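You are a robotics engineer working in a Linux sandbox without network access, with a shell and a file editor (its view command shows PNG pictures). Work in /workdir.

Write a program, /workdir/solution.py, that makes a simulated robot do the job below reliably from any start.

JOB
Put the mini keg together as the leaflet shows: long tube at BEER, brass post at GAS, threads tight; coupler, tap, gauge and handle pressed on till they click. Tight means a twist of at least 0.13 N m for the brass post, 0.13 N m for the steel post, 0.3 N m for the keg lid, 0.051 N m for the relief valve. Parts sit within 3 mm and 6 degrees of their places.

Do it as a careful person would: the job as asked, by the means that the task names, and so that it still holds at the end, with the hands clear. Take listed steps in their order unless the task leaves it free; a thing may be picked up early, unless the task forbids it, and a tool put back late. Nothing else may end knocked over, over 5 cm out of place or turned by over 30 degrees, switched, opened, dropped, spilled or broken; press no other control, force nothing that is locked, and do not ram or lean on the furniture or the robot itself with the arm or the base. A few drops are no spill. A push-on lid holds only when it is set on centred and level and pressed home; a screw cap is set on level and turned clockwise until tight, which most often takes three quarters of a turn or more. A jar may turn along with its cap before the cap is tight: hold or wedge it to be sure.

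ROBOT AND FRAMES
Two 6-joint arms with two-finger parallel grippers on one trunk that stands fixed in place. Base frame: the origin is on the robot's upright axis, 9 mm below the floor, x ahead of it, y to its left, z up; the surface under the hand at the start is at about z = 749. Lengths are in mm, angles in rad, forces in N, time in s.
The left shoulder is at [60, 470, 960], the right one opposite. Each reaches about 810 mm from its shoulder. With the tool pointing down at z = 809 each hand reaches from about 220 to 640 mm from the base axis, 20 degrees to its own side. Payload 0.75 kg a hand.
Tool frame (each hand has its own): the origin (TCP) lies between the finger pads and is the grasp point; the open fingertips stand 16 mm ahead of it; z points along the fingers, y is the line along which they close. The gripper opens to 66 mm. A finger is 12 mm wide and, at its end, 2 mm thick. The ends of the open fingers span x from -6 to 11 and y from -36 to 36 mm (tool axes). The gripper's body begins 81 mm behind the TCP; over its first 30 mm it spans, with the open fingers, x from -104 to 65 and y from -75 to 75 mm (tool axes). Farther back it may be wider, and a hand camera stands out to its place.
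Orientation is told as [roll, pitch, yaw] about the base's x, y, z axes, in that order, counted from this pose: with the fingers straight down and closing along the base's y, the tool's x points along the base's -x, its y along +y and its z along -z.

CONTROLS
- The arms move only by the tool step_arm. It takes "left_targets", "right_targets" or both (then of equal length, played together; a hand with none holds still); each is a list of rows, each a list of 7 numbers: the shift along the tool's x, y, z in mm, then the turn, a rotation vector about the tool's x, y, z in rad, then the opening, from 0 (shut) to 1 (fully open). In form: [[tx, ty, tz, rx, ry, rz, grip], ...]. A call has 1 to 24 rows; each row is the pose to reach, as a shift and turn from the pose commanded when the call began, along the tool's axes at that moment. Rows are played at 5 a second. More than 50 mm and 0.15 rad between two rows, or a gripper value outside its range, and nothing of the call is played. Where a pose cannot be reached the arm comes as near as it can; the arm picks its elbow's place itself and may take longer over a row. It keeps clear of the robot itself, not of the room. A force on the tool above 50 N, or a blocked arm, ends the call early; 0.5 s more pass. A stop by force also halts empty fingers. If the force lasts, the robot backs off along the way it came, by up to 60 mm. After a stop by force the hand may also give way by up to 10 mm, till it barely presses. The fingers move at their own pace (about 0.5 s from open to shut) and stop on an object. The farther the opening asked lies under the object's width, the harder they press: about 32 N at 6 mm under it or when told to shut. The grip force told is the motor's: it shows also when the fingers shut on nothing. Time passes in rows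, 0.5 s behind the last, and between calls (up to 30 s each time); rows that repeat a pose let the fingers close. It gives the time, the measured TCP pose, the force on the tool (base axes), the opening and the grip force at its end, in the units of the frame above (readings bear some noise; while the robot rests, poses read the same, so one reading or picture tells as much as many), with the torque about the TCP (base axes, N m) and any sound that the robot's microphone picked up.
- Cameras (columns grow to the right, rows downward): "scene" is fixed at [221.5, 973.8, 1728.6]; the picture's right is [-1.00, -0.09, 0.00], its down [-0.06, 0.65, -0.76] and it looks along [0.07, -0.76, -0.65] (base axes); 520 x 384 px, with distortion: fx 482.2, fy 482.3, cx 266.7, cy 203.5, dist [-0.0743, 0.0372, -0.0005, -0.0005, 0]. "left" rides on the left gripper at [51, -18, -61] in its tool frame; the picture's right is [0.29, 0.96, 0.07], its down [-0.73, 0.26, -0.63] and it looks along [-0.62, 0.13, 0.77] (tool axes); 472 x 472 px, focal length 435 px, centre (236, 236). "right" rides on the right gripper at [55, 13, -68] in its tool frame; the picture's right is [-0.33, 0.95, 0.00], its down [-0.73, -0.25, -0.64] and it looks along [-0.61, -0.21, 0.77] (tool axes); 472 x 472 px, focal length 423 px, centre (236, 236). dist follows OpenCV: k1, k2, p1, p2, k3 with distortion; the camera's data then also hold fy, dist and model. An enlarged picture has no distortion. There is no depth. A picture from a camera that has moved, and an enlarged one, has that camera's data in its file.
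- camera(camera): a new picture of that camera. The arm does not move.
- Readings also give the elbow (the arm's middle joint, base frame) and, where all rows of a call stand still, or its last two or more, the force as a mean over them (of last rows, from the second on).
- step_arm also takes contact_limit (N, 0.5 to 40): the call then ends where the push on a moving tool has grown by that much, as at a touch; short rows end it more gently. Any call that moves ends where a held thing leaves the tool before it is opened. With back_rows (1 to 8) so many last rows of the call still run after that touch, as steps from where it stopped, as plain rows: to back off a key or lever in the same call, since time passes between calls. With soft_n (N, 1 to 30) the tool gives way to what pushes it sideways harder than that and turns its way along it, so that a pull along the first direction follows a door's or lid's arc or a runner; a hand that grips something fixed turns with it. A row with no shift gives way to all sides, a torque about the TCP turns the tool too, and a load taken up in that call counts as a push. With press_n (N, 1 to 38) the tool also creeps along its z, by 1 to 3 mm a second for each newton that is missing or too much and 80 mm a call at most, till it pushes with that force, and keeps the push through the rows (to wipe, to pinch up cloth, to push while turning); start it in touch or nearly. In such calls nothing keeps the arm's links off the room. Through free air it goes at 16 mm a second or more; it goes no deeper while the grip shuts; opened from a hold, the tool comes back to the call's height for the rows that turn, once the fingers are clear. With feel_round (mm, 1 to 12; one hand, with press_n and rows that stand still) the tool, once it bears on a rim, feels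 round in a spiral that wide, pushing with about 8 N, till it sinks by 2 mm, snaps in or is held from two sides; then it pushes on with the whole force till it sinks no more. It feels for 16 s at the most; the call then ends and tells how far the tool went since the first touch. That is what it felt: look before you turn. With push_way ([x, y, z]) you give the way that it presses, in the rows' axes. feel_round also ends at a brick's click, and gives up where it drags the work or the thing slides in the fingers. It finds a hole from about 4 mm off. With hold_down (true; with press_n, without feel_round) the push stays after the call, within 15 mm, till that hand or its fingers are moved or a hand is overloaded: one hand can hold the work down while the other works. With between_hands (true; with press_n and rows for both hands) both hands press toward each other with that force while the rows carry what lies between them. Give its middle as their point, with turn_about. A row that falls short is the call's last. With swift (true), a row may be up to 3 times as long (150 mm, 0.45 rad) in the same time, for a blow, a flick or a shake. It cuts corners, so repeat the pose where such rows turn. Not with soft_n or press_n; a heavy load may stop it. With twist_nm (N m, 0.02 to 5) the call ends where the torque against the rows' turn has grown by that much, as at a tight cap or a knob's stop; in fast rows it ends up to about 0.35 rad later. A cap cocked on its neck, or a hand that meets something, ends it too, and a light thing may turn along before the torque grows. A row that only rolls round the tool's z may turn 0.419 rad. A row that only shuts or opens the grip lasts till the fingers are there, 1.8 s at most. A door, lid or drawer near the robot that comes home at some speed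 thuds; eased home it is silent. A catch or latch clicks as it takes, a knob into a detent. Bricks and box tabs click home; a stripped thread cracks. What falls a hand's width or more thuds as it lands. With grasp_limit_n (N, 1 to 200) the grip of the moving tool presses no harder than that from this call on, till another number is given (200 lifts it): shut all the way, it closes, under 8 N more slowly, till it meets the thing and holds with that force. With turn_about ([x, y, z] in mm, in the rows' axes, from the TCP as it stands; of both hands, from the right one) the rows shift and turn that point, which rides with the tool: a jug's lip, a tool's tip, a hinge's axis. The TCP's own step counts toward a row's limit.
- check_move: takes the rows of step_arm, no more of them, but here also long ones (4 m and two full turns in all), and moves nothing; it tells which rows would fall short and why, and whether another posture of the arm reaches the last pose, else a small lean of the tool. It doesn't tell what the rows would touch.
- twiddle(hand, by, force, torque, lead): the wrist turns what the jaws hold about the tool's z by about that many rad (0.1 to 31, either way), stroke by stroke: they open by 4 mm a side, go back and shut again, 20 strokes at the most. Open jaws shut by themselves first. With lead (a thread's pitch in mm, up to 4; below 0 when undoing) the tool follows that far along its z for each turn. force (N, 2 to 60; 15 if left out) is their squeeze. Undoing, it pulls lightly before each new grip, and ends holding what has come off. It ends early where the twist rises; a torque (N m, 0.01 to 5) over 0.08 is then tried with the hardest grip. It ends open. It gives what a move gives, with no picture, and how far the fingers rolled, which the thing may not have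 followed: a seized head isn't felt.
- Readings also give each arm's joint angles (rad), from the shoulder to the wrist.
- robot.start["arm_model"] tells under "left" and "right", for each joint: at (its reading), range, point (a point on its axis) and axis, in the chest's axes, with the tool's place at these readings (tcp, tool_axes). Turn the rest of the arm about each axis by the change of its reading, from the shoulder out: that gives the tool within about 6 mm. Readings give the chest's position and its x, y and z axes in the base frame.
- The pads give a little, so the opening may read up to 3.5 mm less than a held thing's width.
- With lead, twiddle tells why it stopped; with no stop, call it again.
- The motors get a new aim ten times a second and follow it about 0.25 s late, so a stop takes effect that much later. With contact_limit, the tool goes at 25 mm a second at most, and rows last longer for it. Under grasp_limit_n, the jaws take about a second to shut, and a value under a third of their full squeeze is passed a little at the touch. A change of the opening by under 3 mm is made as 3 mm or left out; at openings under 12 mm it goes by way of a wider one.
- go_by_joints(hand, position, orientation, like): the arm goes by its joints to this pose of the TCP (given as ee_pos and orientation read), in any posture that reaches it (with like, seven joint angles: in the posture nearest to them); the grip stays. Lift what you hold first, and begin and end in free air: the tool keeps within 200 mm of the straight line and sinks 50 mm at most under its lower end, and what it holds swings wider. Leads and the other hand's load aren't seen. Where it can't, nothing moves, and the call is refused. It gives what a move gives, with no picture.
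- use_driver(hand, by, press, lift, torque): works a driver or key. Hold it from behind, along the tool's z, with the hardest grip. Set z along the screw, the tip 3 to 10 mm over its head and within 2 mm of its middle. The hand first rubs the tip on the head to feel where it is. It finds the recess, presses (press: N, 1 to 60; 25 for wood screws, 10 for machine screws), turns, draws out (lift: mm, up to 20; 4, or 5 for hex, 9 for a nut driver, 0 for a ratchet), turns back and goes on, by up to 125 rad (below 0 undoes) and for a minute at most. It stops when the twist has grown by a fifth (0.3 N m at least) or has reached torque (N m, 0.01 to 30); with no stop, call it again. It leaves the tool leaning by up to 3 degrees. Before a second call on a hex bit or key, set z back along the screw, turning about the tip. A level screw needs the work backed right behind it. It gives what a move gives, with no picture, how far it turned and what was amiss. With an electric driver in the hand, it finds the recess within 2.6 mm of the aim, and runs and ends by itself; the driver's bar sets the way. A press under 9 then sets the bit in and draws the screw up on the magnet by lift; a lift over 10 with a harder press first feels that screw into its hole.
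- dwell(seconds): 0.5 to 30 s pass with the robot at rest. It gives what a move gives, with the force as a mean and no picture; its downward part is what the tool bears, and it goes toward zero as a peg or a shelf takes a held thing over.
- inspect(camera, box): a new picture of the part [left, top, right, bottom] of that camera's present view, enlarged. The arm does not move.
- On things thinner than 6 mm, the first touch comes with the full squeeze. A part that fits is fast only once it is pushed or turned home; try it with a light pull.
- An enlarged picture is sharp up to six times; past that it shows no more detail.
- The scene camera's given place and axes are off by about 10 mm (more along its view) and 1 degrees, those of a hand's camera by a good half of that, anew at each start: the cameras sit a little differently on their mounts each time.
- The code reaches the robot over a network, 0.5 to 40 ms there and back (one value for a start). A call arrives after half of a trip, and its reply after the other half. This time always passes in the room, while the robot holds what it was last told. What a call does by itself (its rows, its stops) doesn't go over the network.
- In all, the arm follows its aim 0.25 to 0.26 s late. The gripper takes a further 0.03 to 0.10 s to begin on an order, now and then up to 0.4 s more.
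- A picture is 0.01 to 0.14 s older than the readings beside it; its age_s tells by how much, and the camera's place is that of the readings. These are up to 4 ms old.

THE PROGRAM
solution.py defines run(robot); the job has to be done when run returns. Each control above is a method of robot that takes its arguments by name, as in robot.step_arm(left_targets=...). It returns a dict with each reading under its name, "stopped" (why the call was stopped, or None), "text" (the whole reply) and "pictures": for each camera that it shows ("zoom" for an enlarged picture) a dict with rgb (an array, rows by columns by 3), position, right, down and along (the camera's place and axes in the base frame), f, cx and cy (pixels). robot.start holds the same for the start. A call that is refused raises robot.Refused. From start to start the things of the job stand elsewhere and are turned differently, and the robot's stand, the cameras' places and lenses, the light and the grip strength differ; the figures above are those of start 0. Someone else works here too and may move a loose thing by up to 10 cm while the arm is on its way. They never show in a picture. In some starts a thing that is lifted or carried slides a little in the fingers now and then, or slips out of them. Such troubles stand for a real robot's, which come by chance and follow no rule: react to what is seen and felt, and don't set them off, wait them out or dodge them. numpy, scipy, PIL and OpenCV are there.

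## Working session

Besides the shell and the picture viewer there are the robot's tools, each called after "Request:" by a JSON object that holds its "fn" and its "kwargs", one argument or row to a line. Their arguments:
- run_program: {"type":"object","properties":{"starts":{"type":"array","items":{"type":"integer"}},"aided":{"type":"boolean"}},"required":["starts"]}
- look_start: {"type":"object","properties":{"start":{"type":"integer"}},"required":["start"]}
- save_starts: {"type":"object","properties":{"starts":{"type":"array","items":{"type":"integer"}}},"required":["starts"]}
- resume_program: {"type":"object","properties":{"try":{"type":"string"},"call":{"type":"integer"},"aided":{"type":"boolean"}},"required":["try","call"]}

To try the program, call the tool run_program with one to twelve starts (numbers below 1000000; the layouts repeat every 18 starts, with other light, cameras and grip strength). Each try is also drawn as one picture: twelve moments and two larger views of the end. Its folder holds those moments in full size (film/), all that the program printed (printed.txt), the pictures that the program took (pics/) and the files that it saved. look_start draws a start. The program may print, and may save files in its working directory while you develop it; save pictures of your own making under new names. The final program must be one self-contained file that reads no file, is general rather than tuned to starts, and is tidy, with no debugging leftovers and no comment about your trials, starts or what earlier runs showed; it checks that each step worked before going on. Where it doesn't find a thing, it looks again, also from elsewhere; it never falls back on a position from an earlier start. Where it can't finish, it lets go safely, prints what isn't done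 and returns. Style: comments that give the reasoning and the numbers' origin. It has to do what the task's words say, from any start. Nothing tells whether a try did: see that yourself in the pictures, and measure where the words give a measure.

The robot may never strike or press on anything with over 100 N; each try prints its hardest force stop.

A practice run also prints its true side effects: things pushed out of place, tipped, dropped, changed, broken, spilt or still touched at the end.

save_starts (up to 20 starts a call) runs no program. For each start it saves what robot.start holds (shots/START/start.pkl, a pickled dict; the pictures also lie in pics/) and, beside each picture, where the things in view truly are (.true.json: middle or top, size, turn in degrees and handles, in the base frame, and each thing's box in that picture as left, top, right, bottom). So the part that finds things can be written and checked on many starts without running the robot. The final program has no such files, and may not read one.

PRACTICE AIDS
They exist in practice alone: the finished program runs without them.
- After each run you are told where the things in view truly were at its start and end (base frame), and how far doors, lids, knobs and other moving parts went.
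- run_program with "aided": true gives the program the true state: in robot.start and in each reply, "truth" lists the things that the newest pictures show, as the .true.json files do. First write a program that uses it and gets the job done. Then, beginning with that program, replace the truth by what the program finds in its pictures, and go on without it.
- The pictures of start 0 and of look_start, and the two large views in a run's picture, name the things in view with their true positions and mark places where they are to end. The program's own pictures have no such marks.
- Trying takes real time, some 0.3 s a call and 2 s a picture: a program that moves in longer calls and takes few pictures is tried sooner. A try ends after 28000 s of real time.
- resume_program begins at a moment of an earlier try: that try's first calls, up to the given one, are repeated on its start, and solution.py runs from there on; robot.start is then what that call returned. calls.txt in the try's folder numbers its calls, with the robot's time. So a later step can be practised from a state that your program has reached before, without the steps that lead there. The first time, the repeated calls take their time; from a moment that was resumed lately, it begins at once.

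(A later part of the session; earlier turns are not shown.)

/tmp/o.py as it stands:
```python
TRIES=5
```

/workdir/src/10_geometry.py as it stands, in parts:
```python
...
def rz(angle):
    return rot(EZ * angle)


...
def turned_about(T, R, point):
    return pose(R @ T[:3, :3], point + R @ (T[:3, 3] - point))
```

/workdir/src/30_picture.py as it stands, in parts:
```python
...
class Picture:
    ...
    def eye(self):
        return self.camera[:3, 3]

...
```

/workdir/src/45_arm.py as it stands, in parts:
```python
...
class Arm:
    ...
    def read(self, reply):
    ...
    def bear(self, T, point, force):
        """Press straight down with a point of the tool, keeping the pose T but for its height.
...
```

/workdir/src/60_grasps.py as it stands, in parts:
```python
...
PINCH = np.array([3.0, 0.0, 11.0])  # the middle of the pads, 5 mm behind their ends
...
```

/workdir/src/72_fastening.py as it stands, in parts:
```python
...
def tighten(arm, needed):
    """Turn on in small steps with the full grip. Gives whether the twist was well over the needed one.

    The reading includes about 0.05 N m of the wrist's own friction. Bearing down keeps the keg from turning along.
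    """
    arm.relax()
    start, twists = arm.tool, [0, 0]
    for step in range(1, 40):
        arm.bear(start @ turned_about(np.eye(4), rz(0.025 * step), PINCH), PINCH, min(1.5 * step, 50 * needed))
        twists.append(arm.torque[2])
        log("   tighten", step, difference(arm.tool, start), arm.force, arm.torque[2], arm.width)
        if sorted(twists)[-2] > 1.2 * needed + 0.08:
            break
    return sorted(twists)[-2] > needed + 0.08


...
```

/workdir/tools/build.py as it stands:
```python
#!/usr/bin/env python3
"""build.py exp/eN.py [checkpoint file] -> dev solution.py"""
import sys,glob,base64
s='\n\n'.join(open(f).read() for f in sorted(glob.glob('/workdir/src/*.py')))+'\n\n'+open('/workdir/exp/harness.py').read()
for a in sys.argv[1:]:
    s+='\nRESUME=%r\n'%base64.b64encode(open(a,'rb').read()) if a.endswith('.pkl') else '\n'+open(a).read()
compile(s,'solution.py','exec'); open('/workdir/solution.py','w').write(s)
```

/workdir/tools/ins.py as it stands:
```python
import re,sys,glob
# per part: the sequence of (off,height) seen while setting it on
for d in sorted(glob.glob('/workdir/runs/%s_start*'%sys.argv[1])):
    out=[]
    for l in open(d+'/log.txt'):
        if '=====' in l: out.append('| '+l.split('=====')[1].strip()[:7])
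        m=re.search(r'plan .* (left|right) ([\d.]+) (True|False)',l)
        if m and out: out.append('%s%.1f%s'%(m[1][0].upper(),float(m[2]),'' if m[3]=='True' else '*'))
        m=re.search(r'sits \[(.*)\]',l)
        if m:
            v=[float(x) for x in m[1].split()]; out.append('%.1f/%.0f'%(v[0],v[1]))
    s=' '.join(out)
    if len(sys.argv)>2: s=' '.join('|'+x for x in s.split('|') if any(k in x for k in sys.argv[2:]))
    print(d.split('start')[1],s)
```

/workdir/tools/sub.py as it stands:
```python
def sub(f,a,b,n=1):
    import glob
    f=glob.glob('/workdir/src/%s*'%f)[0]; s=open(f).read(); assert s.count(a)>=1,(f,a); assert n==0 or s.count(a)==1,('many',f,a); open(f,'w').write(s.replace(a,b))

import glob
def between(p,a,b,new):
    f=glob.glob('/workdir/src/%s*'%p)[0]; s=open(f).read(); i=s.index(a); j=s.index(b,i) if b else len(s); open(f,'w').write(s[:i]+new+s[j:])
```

```bash
cd /workdir; cp -r src old/src_ctx8a; tools/T 043 | cut -c1-900; python3 tools/ins.py 043; tools/L 043 25 710 1430 | grep -v "keg 0\|aim\|lower\|in hand\|sits\| in \[\|CHECK\|stand\|examine\|relook\|TRUTH keg" | awk 'NR%3==0 || !/tighten|haul/' | cut -c1-110
```

```text
== 25
#710 seal|#768 lid|#863 >> step_arm stopped in row 20 (left hand): the torque grew by the amount asked; the commanded pose is now|#899 valve|#1016 >> step_arm stopped in row 20 (left hand): the torque grew by the amount asked; the commanded pose is no|#1050 coupler|#1160 tap|#1236 gauge|#1350 handle|
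25 | seal R3.6 7.3/35 3.1/36 0.9/24 1.0/15 | lid L2.2 3.2/32 0.6/20 0.2/20 0.3/10 | valve L4.9* L1.7 0.2/44 0.3/32 0.6/26 | coupler L3.6 1.7/49 0.8/37 0.4/36 0.3/17 | tap R1.5 0.7/50 0.5/37 0.6/17 | gauge R7.7 2.2/86 0.9/72 1.5/73 0.5/73 0.1/60 | handle R2.4 2.0/85 0.3/73 0.2/60
#710 ===== seal
#715 plan seal right 3.60 True tilt 0.17 5.04 [316.14 41.27 913.05] 0.99
#724 squeeze seal 5.2 5.04 [-0.89 -0.29 -0.21]
#755 hook [2.34 -0.33 -2.13]
#766 on seat seal 0.67 157.57 0.82 [0.24 -0.45 0.00 2.87]
#767 TRUTH seal [([318.0, 40.0, 898.0], -88.0, 0, [895.0, 900.0])]
#768 ===== lid
#774 plan lid left 2.21 True tilt 0.17 62.34 [318.29 41.69 906.32] 1.0
#781 squeeze lid 60.4 62.34 [0.00 -0.10 0.00]
#828 on seat lid 0.57 465.73 0.99 [0.44 10.23 0.00 -2.09]
#837 squeeze lid 60.8 62.34 [0.2 0.00 -0.00]
#839 stroke lid False False 2.89 0.1 [2.12 -3.47 -4.13]
#848 squeeze lid 61.6 62.34 [-0.1 -0. -0.]
#850 stroke lid False False 2.89 0.1 [0.9 -1.38 -3.27]
#861 squeeze lid 61.6 62.34 [0.39 0.30 -0.]
#863 >> step_arm stopped in row 20 (left hand): the torque grew by the amount asked; the commanded pose is now
#863 stroke lid True False 2.54 -0.15 [2.23 -2.46 -4.09]
#874 squeeze lid 61.2 62.34 [-0.19 -0.19 -0.10]
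#878 tighten 3 [0.29 0.19 -0.09 -0.00 0.00 -0.05] [1.7 -3.7 9.9] 0.21 61.2
#881 tighten 6 [0.49 0.20 -0.09 0.00 0. -0.12] [3.8 -3.7 14.4] 0.31 61.2
#884 tighten 9 [0.79 0.30 -0.2 -0.00 -0. -0.19] [1.2 -2.3 16.7] 0.43 61.2
#887 tighten 12 [0.99 0.20 -0.4 -0.00 -0. -0.26] [2.3 -4.7 20.] 0.45 61.2
#888 stroke lid False True -2.56 0.48 [-0.23 -3.47 -0.75]
#897 on seat lid 0.50 476.06 0.99 [0.38 4.93 0.01 -2.09]
#898 TRUTH lid [([314.0, 45.0, 914.0], 60.0, 0, [901.0, 927.0])]
#899 ===== valve
#905 plan valve left 4.85 False tilt 2.26 20.24 [350. 438.97 744.77] -0.0
#914 squeeze valve 19.2 20.24 [0.50 -0.39 0.29]
#930 plan valve left 1.66 True tilt 0.69 20.24 [314.90 47.43 925.04] 1.0
#939 squeeze valve 19.2 20.24 [0. 0. 0.]
#974 on seat valve 0.72 186.82 0.92 [0.12 26.42 0.01 1.04]
#981 squeeze valve 20.0 20.24 [0.00 -0.6 0.00]
#983 stroke valve False False 2.9 0.04 [-0.56 0.10 -2.12]
#992 squeeze valve 19.6 20.24 [-0.09 -0.2 0.]
#994 stroke valve False False 2.89 0.05 [0.99 -1.64 -2.24]
#1003 squeeze valve 19.2 20.24 [-0.19 -0.29 -0.00]
#1005 stroke valve False False 2.89 0.03 [-0.49 0.22 -1.77]
#1014 squeeze valve 20.0 20.24 [-1.10 0.19 -0.09]
#1016 >> step_arm stopped in row 20 (left hand): the torque grew by the amount asked; the commanded pose is no
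#1016 stroke valve True False 2.20 -0.02 [1.74 -1.06 -2.29]
#1025 squeeze valve 19.2 20.24 [-0.49 -0.4 -0.00]
#1027 tighten 1 [-0. 0. -0. -0. -0. -0.02] [1.2 -2.9 6.2] 0.03 19.2
#1030 tighten 4 [0.29 0.20 -0.10 0.00 -0.00 -0.09] [0. 0.5 8.3] 0.03 19.2
#1033 tighten 7 [0.49 0.30 -0.10 0.00 -0.00 -0.16] [0.3 0.5 8.1] 0.05 19.2
#1036 tighten 10 [0.69 0.40 -0.1 0.00 0. -0.24] [1.6 -0.9 4.4] 0.06 19.2
#1039 tighten 13 [0.99 0.80 -0.30 0.00 -0.00 -0.30] [-1.5 2. 4.2] 0.29 19.2
#1039 stroke valve False True -2.54 0.29 [-0.83 -4.21 -0.50]
#1048 on seat valve 0.67 186.17 0.95 [0.13 22.20 0.01 1.04]
#1049 TRUTH valve [([314.0, 47.0, 934.0], -126.0, 0, [920.0, 948.0])]
#1050 ===== coupler
#1056 plan coupler left 3.62 True tilt 1.04 33.86 [384.77 52.06 914.84] 1.0
#1065 squeeze coupler 32.8 33.86 [0.51 -0.39 -0.1]
#1105 on seat coupler 0.58 382.47 0.76 [0.45 17.17 0.00 -1.83]
#1105 drag coupler left [0.10 0.52 0. 0.00 0.00 1.83] 10 10 tilt 0.17
#1115 squeeze coupler 28.4 29.65 [0.29 0.10 -0.00]
#1118 haul [0.32 0.33 0.22 -0.00 0.00 -0.00] [-4.1 4.9 0.8] [-0.11 -0.06 -0.02]
#1121 haul [-0.05 0.08 0.25 0.00 -0.00 -0.00] [-3.5 6. 0.2] [-0.07 -0.03 -0.03]
#1124 haul [0.26 0.05 0.19 0. -0.00 -0.00] [-5.1 8.7 -0.2] [-0.01 -0.11 -0.05]
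#1135 on seat coupler 0.54 391.67 0.84 [0.24 17.29 0.00 -0.01]
#1135 push coupler left 1.29 0.0 [-0.92 0.65 0.86 0.00 1.62 2.22]
#1143 bear 0 [0.33 -0.58 -0.25] [2.6 -4.7 8.3] False
#1144 bear 4 [0.46 -0.60 -0.45] [0.3 0.1 12.6] False
#1145 bear 8 [0.46 -0.70 -0.45] [3.4 -5.5 17.4] False
#1146 bear 12 [0.36 -0.60 -0.55] [4.5 -6.8 19.9] False
#1147 bear 16 [0.35 -0.53 -0.55] [2.3 -2.8 18.5] False
#1148 bear 20 [0.32 -0.33 -0.65] [0.5 -0.4 23.] False
#1149 >> go_by_joints None {'heard': 'snap'}
#1149 bear 24 [-0.02 -0.25 -1.45] [4.8 -5. 22.3] True
#1158 on seat coupler 0.55 384.30 0.92 [0.19 16.07 0.00 -0.02]
#1159 TRUTH coupler [([384.0, 56.0, 944.0], 180.0, 0, [914.0, 973.0])]
#1160 ===== tap
#1166 plan tap right 1.52 True tilt 0.87 33.86 [244.07 47.89 914.84] 1.0
#1173 squeeze tap 32.4 33.86 [-0.00 -0.1 -0.00]
#1212 on seat tap 0.55 472.68 0.98 [0.46 17.25 0.00 0.00]
#1212 push tap left 0.69 0.0 [-1.16 0.37 1.32 0.00 1.43 -1.15]
#1220 bear 0 [0.43 -0.24 0.03] [0. -0.2 2.9] False
#1221 bear 4 [0.65 -0.24 -0.07] [0.2 -1.3 11.4] False
#1222 bear 8 [0.65 -0.24 -0.17] [0.7 -3.7 17.2] False
#1223 bear 12 [0.65 -0.04 -0.17] [-0.5 -0.9 17.] False
#1224 bear 16 [0.78 -0.04 -0.28] [-1. -1.9 21.8] False
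#1225 bear 20 [0.88 0.05 -0.28] [-1.1 -2.4 23.] False
#1226 >> go_by_joints None {'heard': 'snap'}
#1226 bear 24 [0.18 0.25 -1.38] [0.6 -3.2 26.2] True
#1234 on seat tap 0.51 397.54 0.91 [0.18 16.15 0.00 0.00]
#1235 TRUTH tap [([243.0, 65.0, 944.0], -179.0, 0, [914.0, 973.0])]
#1236 ===== gauge
#1241 plan gauge right 7.70 True tilt 1.39 18.39 [384.59 51.86 962.95] 1.0
#1252 squeeze gauge 16.4 18.39 [0.33 0.35 0.39]
#1305 on seat gauge 0.58 333.28 0.95 [0.65 59.82 0.00 0.07]
#1305 drag gauge left [-0.47 -0.55 0. -0.00 0.00 -0.07] 1 1 tilt 0.34
#1314 squeeze gauge 18.8 19.21 [0.60 -0.29 0.69]
#1325 on seat gauge 0.54 344.30 0.92 [0.98 59.3 0.01 -0.]
#1325 push gauge left 2.03 0.2 [-0.97 0.52 0.89 0.14 1.56 2.45]
#1333 bear 0 [0.21 0.51 0.80] [-1.6 1.5 2.8] False
#1334 bear 4 [-0.58 1.00 0.80] [-0.9 1.7 6.5] False
#1335 bear 8 [-0.85 0.88 0.71] [1.2 0.1 10.8] False
#1336 bear 12 [-2.44 0.80 0.22] [-1.7 2.4 15.7] False
#1337 bear 16 [-3.09 0.79 -0.27] [4.5 -4.9 24.7] False
#1338 bear 20 [-3.17 0.89 -0.27] [5.3 -5.9 27.3] False
#1339 >> go_by_joints None {'heard': 'snap'}
#1339 bear 24 [-1.05 1.16 -0.47] [6.4 -5. 23.2] True
#1348 on seat gauge 0.48 306.57 0.85 [0.33 58.92 0.00 -0.00]
#1349 TRUTH gauge [([384.0, 49.0, 992.0], -180.0, 0, [962.0, 1022.0])]
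#1350 ===== handle
#1356 plan handle right 2.43 True tilt 1.39 22.76 [243.87 48.84 962.95] 1.0
#1369 squeeze handle 20.8 22.76 [0.71 0.18 0.21]
#1406 on seat handle 0.63 281.38 0.50 [0.22 60.19 0.00 -1.05]
#1406 push handle left 0.84 0.0 [-1.16 0.37 1.09 0.00 1.66 -1.15]
#1414 bear 0 [0.61 0.19 -0.01] [-0.9 0.5 3.1] False
#1415 >> go_by_joints None {'heard': 'snap'}
#1415 bear 4 [0.32 -0.20 -0.91] [-0.7 0.9 6.1] True
#1423 on seat handle 0.66 254.54 0.71 [0.22 58.95 0.00 -1.05]
#1424 TRUTH handle [([243.0, 47.0, 997.0], -83.0, 0, [962.0, 1032.0])]
```

View /workdir/runs/043_start25/film.png

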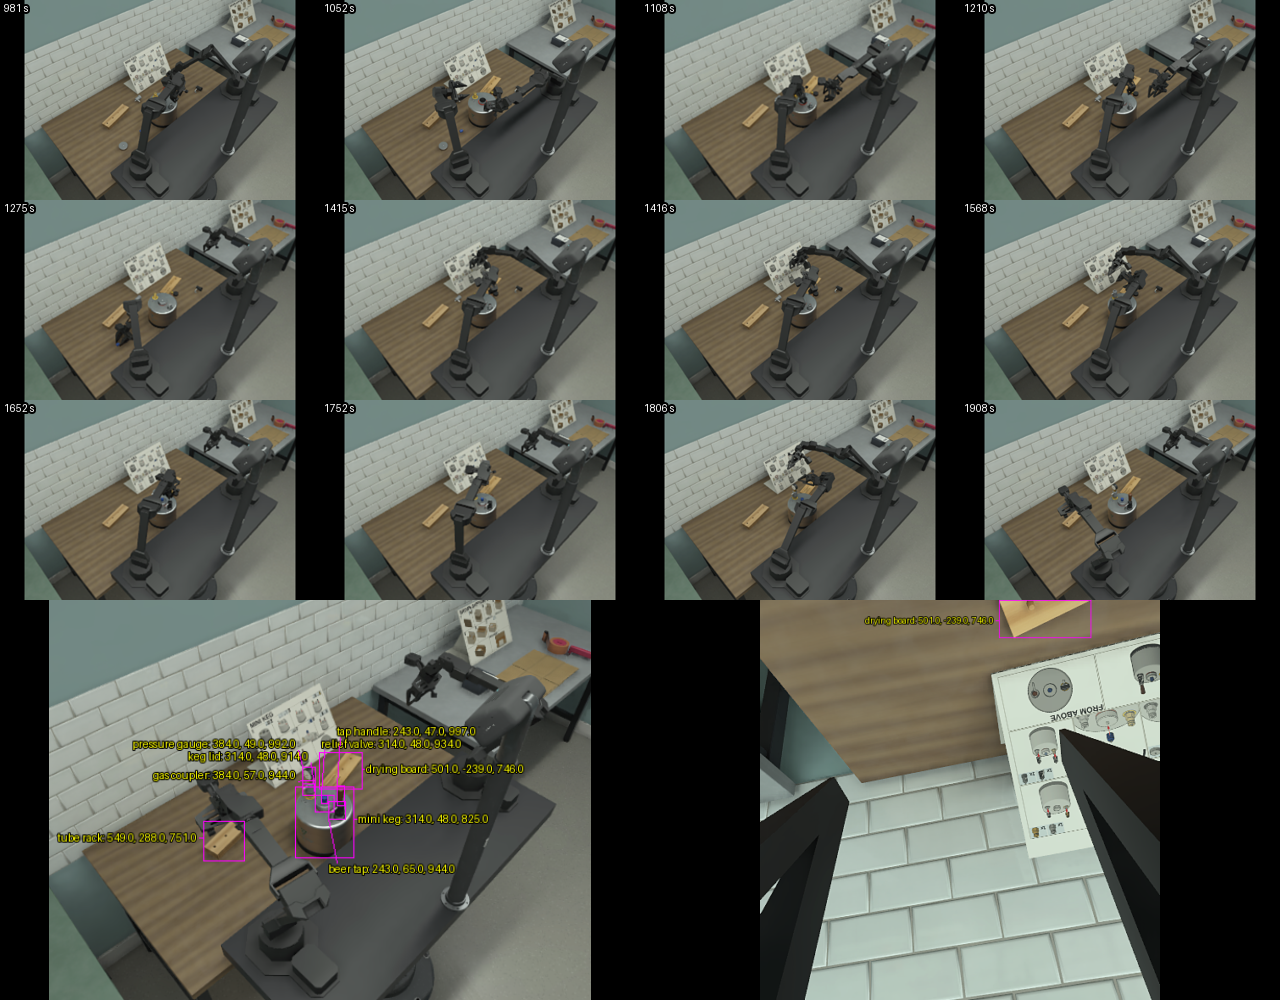

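```bash
cd /workdir && cat > /tmp/e.py <<'E'
exec(open('tools/sub.py').read())
sub('72','''    for step in range(1, 40):
        arm.bear(start @ turned_about(np.eye(4), rz(0.025 * step), PINCH), PINCH, min(1.5 * step, 50 * needed))
''','''    for step, angle in enumerate(np.arange(0.02, 0.8, 0.01 + 0.05 * needed), 1):  # finer for a small thread, which might strip
        arm.bear(start @ turned_about(np.eye(4), rz(angle), PINCH), PINCH, min(1.5 * step, 50 * needed))
''')
sub('72','''        if sorted(twists)[-2] > 1.2 * needed + 0.08:
            break
    return sorted(twists)[-2] > needed + 0.08
''','''        surely = max(sorted(twists)[-2], max(twists) - 0.05)  # one reading alone may be noise
        if surely > 1.2 * needed + 0.08:
            break
    return surely > needed + 0.08
''')
E
python3 /tmp/e.py; python3 tools/build.py exp/job.py /tmp/o.py
```

```text
(no output)
```

Request:
{"fn": "run_program", "kwargs": {
  "starts": [37,38,39,40,41,42,43,44,45,46,47,48],
  "aided": true
}}

```text
start 37: the program ran to its end; ended at 2020 s after 1496 calls; force stops 0; side effects: none; picture: runs/044_start37/film.png
truly, at the start (base frame, mm): mini keg middle [402.0, -98.0, 826.0], turned -84.0 degrees; long dip tube middle [574.0, 113.0, 821.0], turned 50.0 degrees; lid seal middle [477.0, -346.0, 761.0], turned -91.0 degrees; brass post middle [378.0, 120.0, 751.0], turned 166.0 degrees; gas coupler middle [391.0, -595.0, 753.0], turned -70.0 degrees; steel post middle [285.0, 48.0, 751.0], turned -103.0 degrees; beer tap middle [265.0, -340.0, 750.0], turned 39.0 degrees; keg lid middle [420.0, 279.0, 753.0], turned 59.0 degrees; relief valve middle [406.0, 55.0, 750.0], turned 114.0 degrees; pressure gauge middle [549.0, -478.0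, 749.0], turned -138.0 degrees; tap handle middle [265.0, -436.0, 750.0], turned 125.0 degrees; drying board middle [476.0, -418.0, 750.0], turned -91.0 degrees; mini keg leaflet middle [725.0, -459.0, 878.0], turned -84.0 degrees
truly, at the end (base frame, mm): mini keg middle [319.0, -122.0, 826.0], turned -158.0 degrees; gas coupler middle [379.0, -90.0, 941.0], turned -154.0 degrees; steel post middle [256.0, -147.0, 914.0], turned -76.0 degrees; beer tap middle [250.0, -131.0, 941.0], turned -158.0 degrees; keg lid middle [319.0, -122.0, 912.0], turned -40.0 degrees; relief valve middle [319.0, -122.0, 931.0], turned 162.0 degrees; pressure gauge middle [382.0, -97.0, 987.0], turned -157.0 degrees; tap handle middle [256.0, -147.0, 992.0], turned -75.0 degrees; drying board middle [476.0, -418.0, 750.0], turned -91.0 degrees
DONE
calls 1496 clock 2020.4 cpu 200 wall 2488

start 38: the program ran to its end; ended at 2434 s after 1626 calls; force stops 0; side effects: none; picture: runs/044_start38/film.png
truly, at the start (base frame, mm): mini keg middle [411.0, -19.0, 812.0], turned -140.0 degrees; short gas tube middle [456.0, 328.0, 758.0], turned -140.0 degrees; poppet middle [445.0, 277.0, 768.0], turned 98.0 degrees; long dip tube middle [467.0, 380.0, 807.0], turned 155.0 degrees; poppet middle [434.0, 225.0, 768.0], turned 94.0 degrees; lid seal middle [506.0, -168.0, 751.0], turned -94.0 degrees; brass post middle [352.0, 130.0, 742.0], turned -147.0 degrees; gas coupler middle [253.0, -196.0, 744.0], turned 154.0 degrees; steel post middle [297.0, 156.0, 742.0], turned -178.0 degrees; beer tap middle [297.0, -329.0, 742.0], turned -23.0 degrees; keg lid middle [208.0, 207.0, 744.0], turned 167.0 degrees; relief valve middle [521.0, -306.0, 750.0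], turned -67.0 degrees; pressure gauge middle [270.0, 281.0, 740.0], turned -55.0 degrees; tap handle middle [490.0, -417.0, 741.0], turned -20.0 degrees; tube rack middle [450.0, 300.0, 746.0], turned -102.0 degrees; drying board middle [501.0, -235.0, 741.0], turned -94.0 degrees
truly, at the end (base frame, mm): mini keg middle [304.0, -28.0, 812.0], turned -114.0 degrees; short gas tube middle [330.0, 29.0, 866.0], turned 93.0 degrees; poppet middle [330.0, 29.0, 896.0], turned -33.0 degrees; long dip tube middle [279.0, -86.0, 817.0], turned -144.0 degrees; poppet middle [280.0, -86.0, 896.0], turned -169.0 degrees; lid seal middle [305.0, -29.0, 878.0], turned -54.0 degrees; brass post middle [330.0, 30.0, 894.0], turned 166.0 degrees; gas coupler middle [324.0, 32.0, 919.0], turned -114.0 degrees; steel post middle [279.0, -86.0, 894.0], turned 138.0 degrees; beer tap middle [264.0, -80.0, 919.0], turned -113.0 degrees; keg lid middle [304.0, -28.0, 892.0], turned 144.0 degrees; relief valve middle [304.0, -28.0, 910.0], turned 156.0 degrees; pressure gauge middle [330.0, 30.0, 962.0], turned -114.0 degrees; tap handle middle [279.0, -86.0, 967.0], turned 14.0 degrees; tube rack middle [448.0, 301.0, 746.0], turned -102.0 degrees; drying board middle [501.0, -237.0, 741.0], turned -94.0 degrees
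DONE
calls 1626 clock 2434.2 cpu 366 wall 2792

start 39: the program ran to its end; ended at 2201 s after 1707 calls; force stops 0; side effects: none; picture: runs/044_start39/film.png
truly, at the start (base frame, mm): mini keg middle [530.0, 7.0, 839.0], turned 52.0 degrees; short gas tube middle [607.0, 233.0, 774.0], turned -171.0 degrees; poppet middle [523.0, 223.0, 789.0], turned -32.0 degrees; long dip tube middle [530.0, 340.0, 833.0], turned 154.0 degrees; poppet middle [520.0, 164.0, 789.0], turned -31.0 degrees; lid seal middle [497.0, -219.0, 771.0], turned -77.0 degrees; gas coupler middle [646.0, -374.0, 762.0], turned -92.0 degrees; steel post middle [344.0, 253.0, 760.0], turned -81.0 degrees; beer tap middle [322.0, -139.0, 760.0], turned -30.0 degrees; keg lid middle [539.0, 455.0, 762.0], turned 109.0 degrees; relief valve middle [394.0, 242.0, 759.0], turned -60.0 degrees; pressure gauge middle [384.0, -234.0, 758.0], turned -19.0 degrees; tap handle middle [449.0, -376.0, 760.0], turned -121.0 degrees; tube rack middle [525.0, 250.0, 765.0], turned -93.0 degrees; drying board middle [514.0, -292.0, 759.0], turned -77.0 degrees
truly, at the end (base frame, mm): mini keg middle [345.0, 10.0, 839.0], turned 62.0 degrees; short gas tube middle [312.0, -52.0, 899.0], turned -83.0 degrees; poppet middle [313.0, -52.0, 932.0], turned -43.0 degrees; long dip tube middle [377.0, 73.0, 844.0], turned 5.0 degrees; poppet middle [377.0, 73.0, 932.0], turned -33.0 degrees; lid seal middle [344.0, 9.0, 923.0], turned -85.0 degrees; brass post middle [312.0, -52.0, 930.0], turned 167.0 degrees; gas coupler middle [646.0, -374.0, 762.0], turned -92.0 degrees; steel post middle [378.0, 73.0, 930.0], turned 92.0 degrees; beer tap middle [405.0, -494.0, 760.0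], turned -74.0 degrees; keg lid middle [539.0, 455.0, 762.0], turned 109.0 degrees; relief valve middle [394.0, 242.0, 759.0], turned -60.0 degrees; pressure gauge middle [384.0, -234.0, 758.0], turned -19.0 degrees; tap handle middle [449.0, -376.0, 760.0], turned -121.0 degrees; drying board middle [514.0, -292.0, 759.0], turned -77.0 degrees; tube rack middle [523.0, 250.0, 765.0], turned -93.0 degrees
GAVE UP the seal hangs on the neck's rim seal
calls 1707 clock 2201.2 cpu 258 wall 2199

start 40: the program ran to its end; ended at 1922 s after 1415 calls; force stops 0; side effects: none; picture: runs/044_start40/film.png
truly, at the start (base frame, mm): mini keg middle [507.0, 41.0, 814.0], turned -4.0 degrees; short gas tube middle [546.0, 306.0, 754.0], turned -67.0 degrees; poppet middle [493.0, 278.0, 768.0], turned -135.0 degrees; long dip tube middle [463.0, 382.0, 809.0], turned -6.0 degrees; poppet middle [508.0, 226.0, 768.0], turned 69.0 degrees; lid seal middle [486.0, -159.0, 751.0], turned -88.0 degrees; brass post middle [400.0, 331.0, 742.0], turned 146.0 degrees; gas coupler middle [459.0, -402.0, 744.0], turned -2.0 degrees; steel post middle [326.0, 141.0, 742.0], turned -68.0 degrees; beer tap middle [581.0, -227.0, 741.0], turned 83.0 degrees; keg lid middle [289.0, 404.0, 744.0], turned 165.0 degrees; relief valve middle [437.0, 480.0, 741.0], turned 175.0 degrees; pressure gauge middle [565.0, -409.0, 740.0], turned -141.0 degrees; tap handle middle [414.0, -266.0, 741.0], turned -58.0 degrees; tube rack middle [486.0, 302.0, 746.0], turned -74.0 degrees; drying board middle [489.0, -228.0, 741.0], turned -88.0 degrees
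truly, at the end (base frame, mm): mini keg middle [293.0, -71.0, 814.0], turned -10.0 degrees; short gas tube middle [229.0, -61.0, 869.0], turned -141.0 degrees; poppet middle [356.0, -83.0, 900.0], turned 64.0 degrees; long dip tube middle [356.0, -82.0, 819.0], turned -44.0 degrees; poppet middle [229.0, -61.0, 900.0], turned 84.0 degrees; lid seal middle [293.0, -72.0, 881.0], turned 172.0 degrees; brass post middle [229.0, -61.0, 898.0], turned 169.0 degrees; gas coupler middle [228.0, -67.0, 923.0], turned -9.0 degrees; steel post middle [357.0, -82.0, 898.0], turned -158.0 degrees; beer tap middle [354.0, -99.0, 923.0], turned -10.0 degrees; keg lid middle [293.0, -71.0, 896.0], turned 126.0 degrees; relief valve middle [293.0, -71.0, 914.0], turned 95.0 degrees; pressure gauge middle [229.0, -61.0, 968.0], turned -10.0 degrees; tap handle middle [357.0, -82.0, 973.0], turned -92.0 degrees; tube rack middle [485.0, 303.0, 746.0], turned -75.0 degrees; drying board middle [489.0, -228.0, 741.0], turned -88.0 degrees
DONE
calls 1415 clock 1921.7 cpu 171 wall 2331

start 41: the program ran to its end; ended at 2272 s after 1483 calls; force stops 0; side effects: none; picture: runs/044_start41/film.png
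truly, at the start (base frame, mm): mini keg middle [319.0, 143.0, 825.0], turned -105.0 degrees; short gas tube middle [305.0, 414.0, 761.0], turned 95.0 degrees; poppet middle [590.0, 301.0, 776.0], turned -106.0 degrees; long dip tube middle [630.0, 409.0, 819.0], turned 53.0 degrees; poppet middle [570.0, 248.0, 776.0], turned -50.0 degrees; lid seal middle [413.0, -66.0, 758.0], turned -99.0 degrees; brass post middle [459.0, 320.0, 748.0], turned -123.0 degrees; gas coupler middle [259.0, -30.0, 750.0], turned -165.0 degrees; steel post middle [457.0, 424.0, 748.0], turned 66.0 degrees; beer tap middle [338.0, -322.0, 748.0], turned -22.0 degrees; keg lid middle [283.0, 521.0, 750.0], turned 162.0 degrees; relief valve middle [256.0, 336.0, 747.0], turned -4.0 degrees; pressure gauge middle [338.0, -110.0, 746.0], turned 74.0 degrees; tap handle middle [486.0, -159.0, 748.0], turned -169.0 degrees; drying board middle [401.0, -139.0, 747.0], turned -99.0 degrees; tube rack middle [599.0, 326.0, 753.0], turned -110.0 degrees
truly, at the end (base frame, mm): mini keg middle [320.0, 137.0, 825.0], turned -31.0 degrees; poppet middle [379.0, 100.0, 916.0], turned -151.0 degrees; long dip tube middle [379.0, 101.0, 830.0], turned -111.0 degrees; poppet middle [260.0, 172.0, 916.0], turned -153.0 degrees; brass post middle [260.0, 172.0, 914.0], turned 55.0 degrees; gas coupler middle [182.0, 32.0, 750.0], turned 96.0 degrees; steel post middle [379.0, 101.0, 914.0], turned 175.0 degrees; beer tap middle [338.0, -322.0, 748.0], turned -22.0 degrees; keg lid middle [320.0, 137.0, 912.0], turned 37.0 degrees; relief valve middle [320.0, 137.0, 932.0], turned 168.0 degrees; pressure gauge middle [338.0, -110.0, 746.0], turned 74.0 degrees; tap handle middle [486.0, -159.0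, 748.0], turned -169.0 degrees
GAVE UP no grasp brings the coupler to its place coupler
calls 1483 clock 2271.9 cpu 440 wall 2551

start 42: the program ran to its end; ended at 2094 s after 1520 calls; force stops 0; side effects: none; picture: runs/044_start42/film.png
truly, at the start (base frame, mm): mini keg middle [397.0, -79.0, 828.0], turned -3.0 degrees; short gas tube middle [527.0, 195.0, 766.0], turned 8.0 degrees; poppet middle [565.0, 129.0, 781.0], turned 128.0 degrees; long dip tube middle [571.0, 241.0, 823.0], turned -124.0 degrees; poppet middle [562.0, 73.0, 781.0], turned -177.0 degrees; lid seal middle [537.0, -373.0, 763.0], turned -93.0 degrees; brass post middle [310.0, 89.0, 753.0], turned 19.0 degrees; gas coupler middle [416.0, -289.0, 755.0], turned -106.0 degrees; steel post middle [635.0, -108.0, 753.0], turned 69.0 degrees; beer tap middle [315.0, -262.0, 753.0], turned 151.0 degrees; keg lid middle [345.0, 282.0, 755.0], turned 112.0 degrees; relief valve middle [354.0, 178.0, 752.0], turned 122.0 degrees; pressure gauge middle [526.0, -263.0, 751.0], turned -111.0 degrees; tap handle middle [399.0, -416.0, 753.0], turned 176.0 degrees; tube rack middle [566.0, 154.0, 758.0], turned -93.0 degrees
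truly, at the end (base frame, mm): mini keg middle [288.0, -85.0, 828.0], turned -6.0 degrees; short gas tube middle [221.0, -78.0, 886.0], turned 12.0 degrees; poppet middle [356.0, -92.0, 918.0], turned -1.0 degrees; long dip tube middle [356.0, -92.0, 833.0], turned -161.0 degrees; poppet middle [221.0, -78.0, 918.0], turned 159.0 degrees; lid seal middle [289.0, -85.0, 898.0], turned 4.0 degrees; brass post middle [221.0, -79.0, 916.0], turned -22.0 degrees; gas coupler middle [220.0, -86.0, 942.0], turned -6.0 degrees; steel post middle [355.0, -92.0, 916.0], turned 144.0 degrees; beer tap middle [353.0, -109.0, 942.0], turned -7.0 degrees; keg lid middle [288.0, -85.0, 914.0], turned 27.0 degrees; relief valve middle [288.0, -85.0, 933.0], turned -156.0 degrees; pressure gauge middle [221.0, -79.0, 988.0], turned -5.0 degrees; tap handle middle [355.0, -92.0, 993.0], turned -42.0 degrees; drying board middle [533.0, -444.0, 752.0], turned -93.0 degrees
DONE
calls 1520 clock 2093.6 cpu 203 wall 2540

start 43: the program ran to its end; ended at 1803 s after 1181 calls; force stops 0; side effects: none; picture: runs/044_start43/film.png
truly, at the start (base frame, mm): mini keg middle [319.0, 37.0, 825.0], turned -175.0 degrees; short gas tube middle [326.0, 323.0, 760.0], turned 88.0 degrees; poppet middle [557.0, 260.0, 775.0], turned 30.0 degrees; long dip tube middle [535.0, 376.0, 819.0], turned -54.0 degrees; poppet middle [568.0, 203.0, 775.0], turned -33.0 degrees; lid seal middle [486.0, -172.0, 757.0], turned -75.0 degrees; brass post middle [372.0, 235.0, 753.0], turned -105.0 degrees; gas coupler middle [567.0, 59.0, 749.0], turned 173.0 degrees; steel post middle [432.0, 257.0, 747.0], turned -74.0 degrees; beer tap middle [317.0, -358.0, 746.0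], turned 78.0 degrees; keg lid middle [316.0, 408.0, 748.0], turned -104.0 degrees; relief valve middle [324.0, 239.0, 745.0], turned -104.0 degrees; pressure gauge middle [415.0, -196.0, 745.0], turned -71.0 degrees; tap handle middle [411.0, -134.0, 746.0], turned 151.0 degrees; drying board middle [505.0, -244.0, 746.0], turned -75.0 degrees; tube rack middle [552.0, 287.0, 751.0], turned -79.0 degrees
truly, at the end (base frame, mm): mini keg middle [315.0, 41.0, 825.0], turned -177.0 degrees; short gas tube middle [386.0, 44.0, 885.0], turned 107.0 degrees; poppet middle [386.0, 44.0, 918.0], turned 20.0 degrees; poppet middle [245.0, 38.0, 918.0], turned -89.0 degrees; lid seal middle [318.0, 42.0, 909.0], turned -75.0 degrees; brass post middle [386.0, 45.0, 916.0], turned -19.0 degrees; gas coupler middle [567.0, 59.0, 749.0], turned 173.0 degrees; steel post middle [245.0, 38.0, 916.0], turned 177.0 degrees; beer tap middle [317.0, -358.0, 746.0], turned 78.0 degrees; keg lid middle [316.0, 408.0, 748.0], turned -104.0 degrees; relief valve middle [324.0, 239.0, 745.0], turned -104.0 degrees; pressure gauge middle [415.0, -196.0, 745.0], turned -71.0 degrees; tap handle middle [411.0, -134.0, 746.0], turned 151.0 degrees; tube rack middle [550.0, 286.0, 751.0], turned -79.0 degrees; drying board middle [505.0, -244.0, 746.0], turned -75.0 degrees
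GAVE UP no grasp brings the seal to its place seal
calls 1181 clock 1803.3 cpu 186 wall 1772

start 44: the program ran to its end; ended at 1380 s after 961 calls; force stops 0; side effects: none; picture: runs/044_start44/film.png
truly, at the start (base frame, mm): mini keg middle [425.0, -139.0, 815.0], turned 12.0 degrees; short gas tube middle [660.0, 63.0, 756.0], turned -74.0 degrees; long dip tube middle [562.0, 210.0, 810.0], turned -108.0 degrees; lid seal middle [411.0, -343.0, 753.0], turned -105.0 degrees; brass post middle [297.0, -19.0, 744.0], turned 100.0 degrees; gas coupler middle [489.0, -358.0, 746.0], turned -112.0 degrees; steel post middle [389.0, 76.0, 744.0], turned -150.0 degrees; beer tap middle [462.0, -498.0, 743.0], turned -24.0 degrees; keg lid middle [410.0, 276.0, 745.0], turned -97.0 degrees; relief valve middle [292.0, 93.0, 743.0], turned 34.0 degrees; pressure gauge middle [246.0, -586.0, 742.0], turned 53.0 degrees; tap handle middle [409.0, -556.0, 743.0], turned -43.0 degrees; drying board middle [393.0, -408.0, 743.0], turned -105.0 degrees; mini keg leaflet middle [654.0, -538.0, 874.0], turned -100.0 degrees; tube rack middle [499.0, 157.0, 748.0], turned -140.0 degrees
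truly, at the end (base frame, mm): mini keg middle [281.0, -88.0, 815.0], turned 12.0 degrees; poppet middle [344.0, -76.0, 900.0], turned -67.0 degrees; long dip tube middle [344.0, -75.0, 820.0], turned -156.0 degrees; poppet middle [219.0, -101.0, 900.0], turned -140.0 degrees; lid seal middle [277.0, -96.0, 893.0], turned 7.0 degrees; brass post middle [219.0, -100.0, 898.0], turned -95.0 degrees; gas coupler middle [489.0, -358.0, 746.0], turned -112.0 degrees; steel post middle [344.0, -75.0, 898.0], turned -170.0 degrees; beer tap middle [462.0, -498.0, 743.0], turned -24.0 degrees; relief valve middle [292.0, 93.0, 743.0], turned 34.0 degrees; pressure gauge middle [246.0, -586.0, 742.0], turned 53.0 degrees; tap handle middle [409.0, -556.0, 743.0], turned -43.0 degrees; drying board middle [393.0, -408.0, 743.0], turned -105.0 degrees; mini keg leaflet middle [654.0, -538.0, 874.0], turned -100.0 degrees
GAVE UP the seal hangs on the neck's rim seal
calls 961 clock 1379.8 cpu 173 wall 1469

start 45: the program ran to its end; ended at 2059 s after 1487 calls; force stops 0; side effects: none; picture: runs/044_start45/film.png
truly, at the start (base frame, mm): mini keg middle [515.0, -3.0, 830.0], turned -101.0 degrees; short gas tube middle [732.0, 255.0, 769.0], turned 118.0 degrees; poppet middle [516.0, 197.0, 783.0], turned -76.0 degrees; long dip tube middle [538.0, 305.0, 825.0], turned -126.0 degrees; poppet middle [505.0, 144.0, 783.0], turned 30.0 degrees; lid seal middle [522.0, -235.0, 766.0], turned -75.0 degrees; brass post middle [427.0, 120.0, 757.0], turned -178.0 degrees; gas coupler middle [359.0, 112.0, 759.0], turned -18.0 degrees; steel post middle [379.0, 181.0, 757.0], turned -120.0 degrees; beer tap middle [385.0, -250.0, 756.0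], turned 19.0 degrees; keg lid middle [411.0, 425.0, 759.0], turned 110.0 degrees; relief valve middle [294.0, 35.0, 756.0], turned -143.0 degrees; pressure gauge middle [290.0, -73.0, 755.0], turned -125.0 degrees; tap handle middle [368.0, -328.0, 756.0], turned -101.0 degrees; tube rack middle [521.0, 222.0, 761.0], turned -102.0 degrees
truly, at the end (base frame, mm): mini keg middle [333.0, -8.0, 830.0], turned -100.0 degrees; short gas tube middle [344.0, 56.0, 886.0], turned 38.0 degrees; poppet middle [322.0, -73.0, 917.0], turned -85.0 degrees; long dip tube middle [322.0, -73.0, 835.0], turned -174.0 degrees; poppet middle [344.0, 57.0, 917.0], turned 4.0 degrees; brass post middle [344.0, 56.0, 915.0], turned -158.0 degrees; gas coupler middle [337.0, 58.0, 941.0], turned -100.0 degrees; steel post middle [322.0, -73.0, 915.0], turned -69.0 degrees; beer tap middle [305.0, -70.0, 941.0], turned -100.0 degrees; keg lid middle [333.0, -8.0, 913.0], turned -177.0 degrees; relief valve middle [333.0, -8.0, 932.0], turned 16.0 degrees; pressure gauge middle [344.0, 56.0, 986.0], turned -99.0 degrees; tap handle middle [322.0, -73.0, 991.0], turned -152.0 degrees; drying board middle [541.0, -303.0, 756.0], turned -75.0 degrees; tube rack middle [517.0, 222.0, 761.0], turned -102.0 degrees
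DONE
calls 1487 clock 2058.5 cpu 186 wall 2340

start 46: the program ran to its end; ended at 2045 s after 1452 calls; force stops 0; side effects: none; picture: runs/044_start46/film.png
truly, at the start (base frame, mm): mini keg middle [551.0, 38.0, 819.0], turned -84.0 degrees; short gas tube middle [654.0, 258.0, 756.0], turned 96.0 degrees; long dip tube middle [434.0, 428.0, 814.0], turned 130.0 degrees; poppet middle [495.0, 268.0, 771.0], turned 150.0 degrees; lid seal middle [561.0, -157.0, 753.0], turned -79.0 degrees; brass post middle [294.0, 98.0, 744.0], turned 99.0 degrees; gas coupler middle [340.0, -302.0, 745.0], turned 147.0 degrees; steel post middle [409.0, 164.0, 744.0], turned 109.0 degrees; beer tap middle [492.0, -303.0, 743.0], turned -74.0 degrees; keg lid middle [331.0, 321.0, 745.0], turned 20.0 degrees; relief valve middle [355.0, 242.0, 742.0], turned 115.0 degrees; pressure gauge middle [355.0, -193.0, 741.0], turned 164.0 degrees; tap handle middle [398.0, -85.0, 743.0], turned -59.0 degrees; tube rack middle [465.0, 345.0, 748.0], turned -69.0 degrees; drying board middle [576.0, -229.0, 742.0], turned -79.0 degrees
truly, at the end (base frame, mm): mini keg middle [317.0, 17.0, 819.0], turned -93.0 degrees; short gas tube middle [320.0, 85.0, 878.0], turned -180.0 degrees; long dip tube middle [313.0, -51.0, 824.0], turned -156.0 degrees; poppet middle [319.0, 85.0, 910.0], turned 104.0 degrees; gas coupler middle [313.0, 86.0, 935.0], turned -93.0 degrees; steel post middle [314.0, -51.0, 908.0], turned 40.0 degrees; beer tap middle [297.0, -50.0, 935.0], turned -93.0 degrees; keg lid middle [317.0, 17.0, 906.0], turned -26.0 degrees; relief valve middle [317.0, 17.0, 925.0], turned -7.0 degrees; pressure gauge middle [320.0, 86.0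, 982.0], turned -94.0 degrees; tap handle middle [314.0, -51.0, 987.0], turned -156.0 degrees; tube rack middle [464.0, 345.0, 748.0], turned -69.0 degrees
DONE
calls 1452 clock 2045.5 cpu 199 wall 2313

start 47: the program ran to its end; ended at 2203 s after 1344 calls; force stops 0; side effects: keg seal was dropped, not set down; picture: runs/044_start47/film.png
truly, at the start (base frame, mm): mini keg middle [480.0, -27.0, 813.0], turned -145.0 degrees; short gas tube middle [420.0, 235.0, 754.0], turned -51.0 degrees; long dip tube middle [674.0, 333.0, 808.0], turned -27.0 degrees; lid seal middle [569.0, -192.0, 751.0], turned -93.0 degrees; brass post middle [424.0, 183.0, 742.0], turned 9.0 degrees; gas coupler middle [433.0, -195.0, 743.0], turned -6.0 degrees; steel post middle [530.0, 343.0, 747.0], turned 139.0 degrees; beer tap middle [330.0, -250.0, 741.0], turned -31.0 degrees; keg lid middle [545.0, 205.0, 743.0], turned -72.0 degrees; relief valve middle [520.0, 453.0, 740.0], turned 55.0 degrees; pressure gauge middle [484.0, -280.0, 740.0], turned -101.0 degrees; tap handle middle [381.0, -338.0, 741.0], turned -144.0 degrees; drying board middle [565.0, -260.0, 741.0], turned -93.0 degrees
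truly, at the end (base frame, mm): mini keg middle [377.0, -31.0, 813.0], turned -91.0 degrees; poppet middle [376.0, -96.0, 898.0], turned 25.0 degrees; lid seal middle [412.0, -39.0, 890.0], turned -29.0 degrees; brass post middle [379.0, 34.0, 896.0], turned 23.0 degrees; gas coupler middle [433.0, -195.0, 743.0], turned -6.0 degrees; steel post middle [376.0, -95.0, 896.0], turned 175.0 degrees; beer tap middle [330.0, -250.0, 741.0], turned -31.0 degrees; keg lid middle [545.0, 205.0, 743.0], turned -72.0 degrees; pressure gauge middle [484.0, -280.0, 740.0], turned -101.0 degrees; tap handle middle [381.0, -338.0, 741.0], turned -144.0 degrees
GAVE UP the seal is not found seal
calls 1344 clock 2203.5 cpu 187 wall 1876

start 48: the program ran to its end; ended at 1985 s after 1379 calls; force stops 0; side effects: none; picture: runs/044_start48/film.png
truly, at the start (base frame, mm): mini keg middle [384.0, -101.0, 819.0], turned 55.0 degrees; short gas tube middle [558.0, 210.0, 759.0], turned -65.0 degrees; poppet middle [461.0, 186.0, 773.0], turned 15.0 degrees; long dip tube middle [443.0, 293.0, 814.0], turned -152.0 degrees; poppet middle [470.0, 132.0, 773.0], turned -146.0 degrees; lid seal middle [501.0, -262.0, 756.0], turned -89.0 degrees; brass post middle [440.0, 415.0, 747.0], turned -178.0 degrees; gas coupler middle [614.0, 5.0, 749.0], turned 2.0 degrees; steel post middle [303.0, 91.0, 747.0], turned -178.0 degrees; beer tap middle [419.0, -464.0, 746.0], turned -27.0 degrees; keg lid middle [316.0, 194.0, 749.0], turned -114.0 degrees; relief valve middle [357.0, 100.0, 746.0], turned 27.0 degrees; pressure gauge middle [577.0, -267.0, 745.0], turned 41.0 degrees; tap handle middle [409.0, -383.0, 746.0], turned 23.0 degrees; tube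 rack middle [457.0, 210.0, 751.0], turned -80.0 degrees; drying board middle [502.0, -332.0, 746.0], turned -89.0 degrees
truly, at the end (base frame, mm): mini keg middle [297.0, -97.0, 819.0], turned 25.0 degrees; short gas tube middle [237.0, -125.0, 875.0], turned 23.0 degrees; poppet middle [238.0, -125.0, 906.0], turned -64.0 degrees; long dip tube middle [356.0, -69.0, 824.0], turned -170.0 degrees; poppet middle [356.0, -69.0, 906.0], turned 165.0 degrees; lid seal middle [297.0, -97.0, 887.0], turned 28.0 degrees; brass post middle [238.0, -125.0, 904.0], turned 20.0 degrees; gas coupler middle [240.0, -131.0, 930.0], turned 25.0 degrees; steel post middle [356.0, -69.0, 904.0], turned -56.0 degrees; beer tap middle [363.0, -84.0, 930.0], turned 25.0 degrees; keg lid middle [297.0, -97.0, 902.0], turned -117.0 degrees; relief valve middle [297.0, -97.0, 921.0], turned 23.0 degrees; pressure gauge middle [238.0, -125.0, 974.0], turned 26.0 degrees; tap handle middle [356.0, -69.0, 979.0], turned -43.0 degrees; drying board middle [502.0, -332.0, 746.0], turned -89.0 degrees; tube rack middle [456.0, 211.0, 751.0], turned -80.0 degrees
DONE
calls 1379 clock 1985.4 cpu 233 wall 2427
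```

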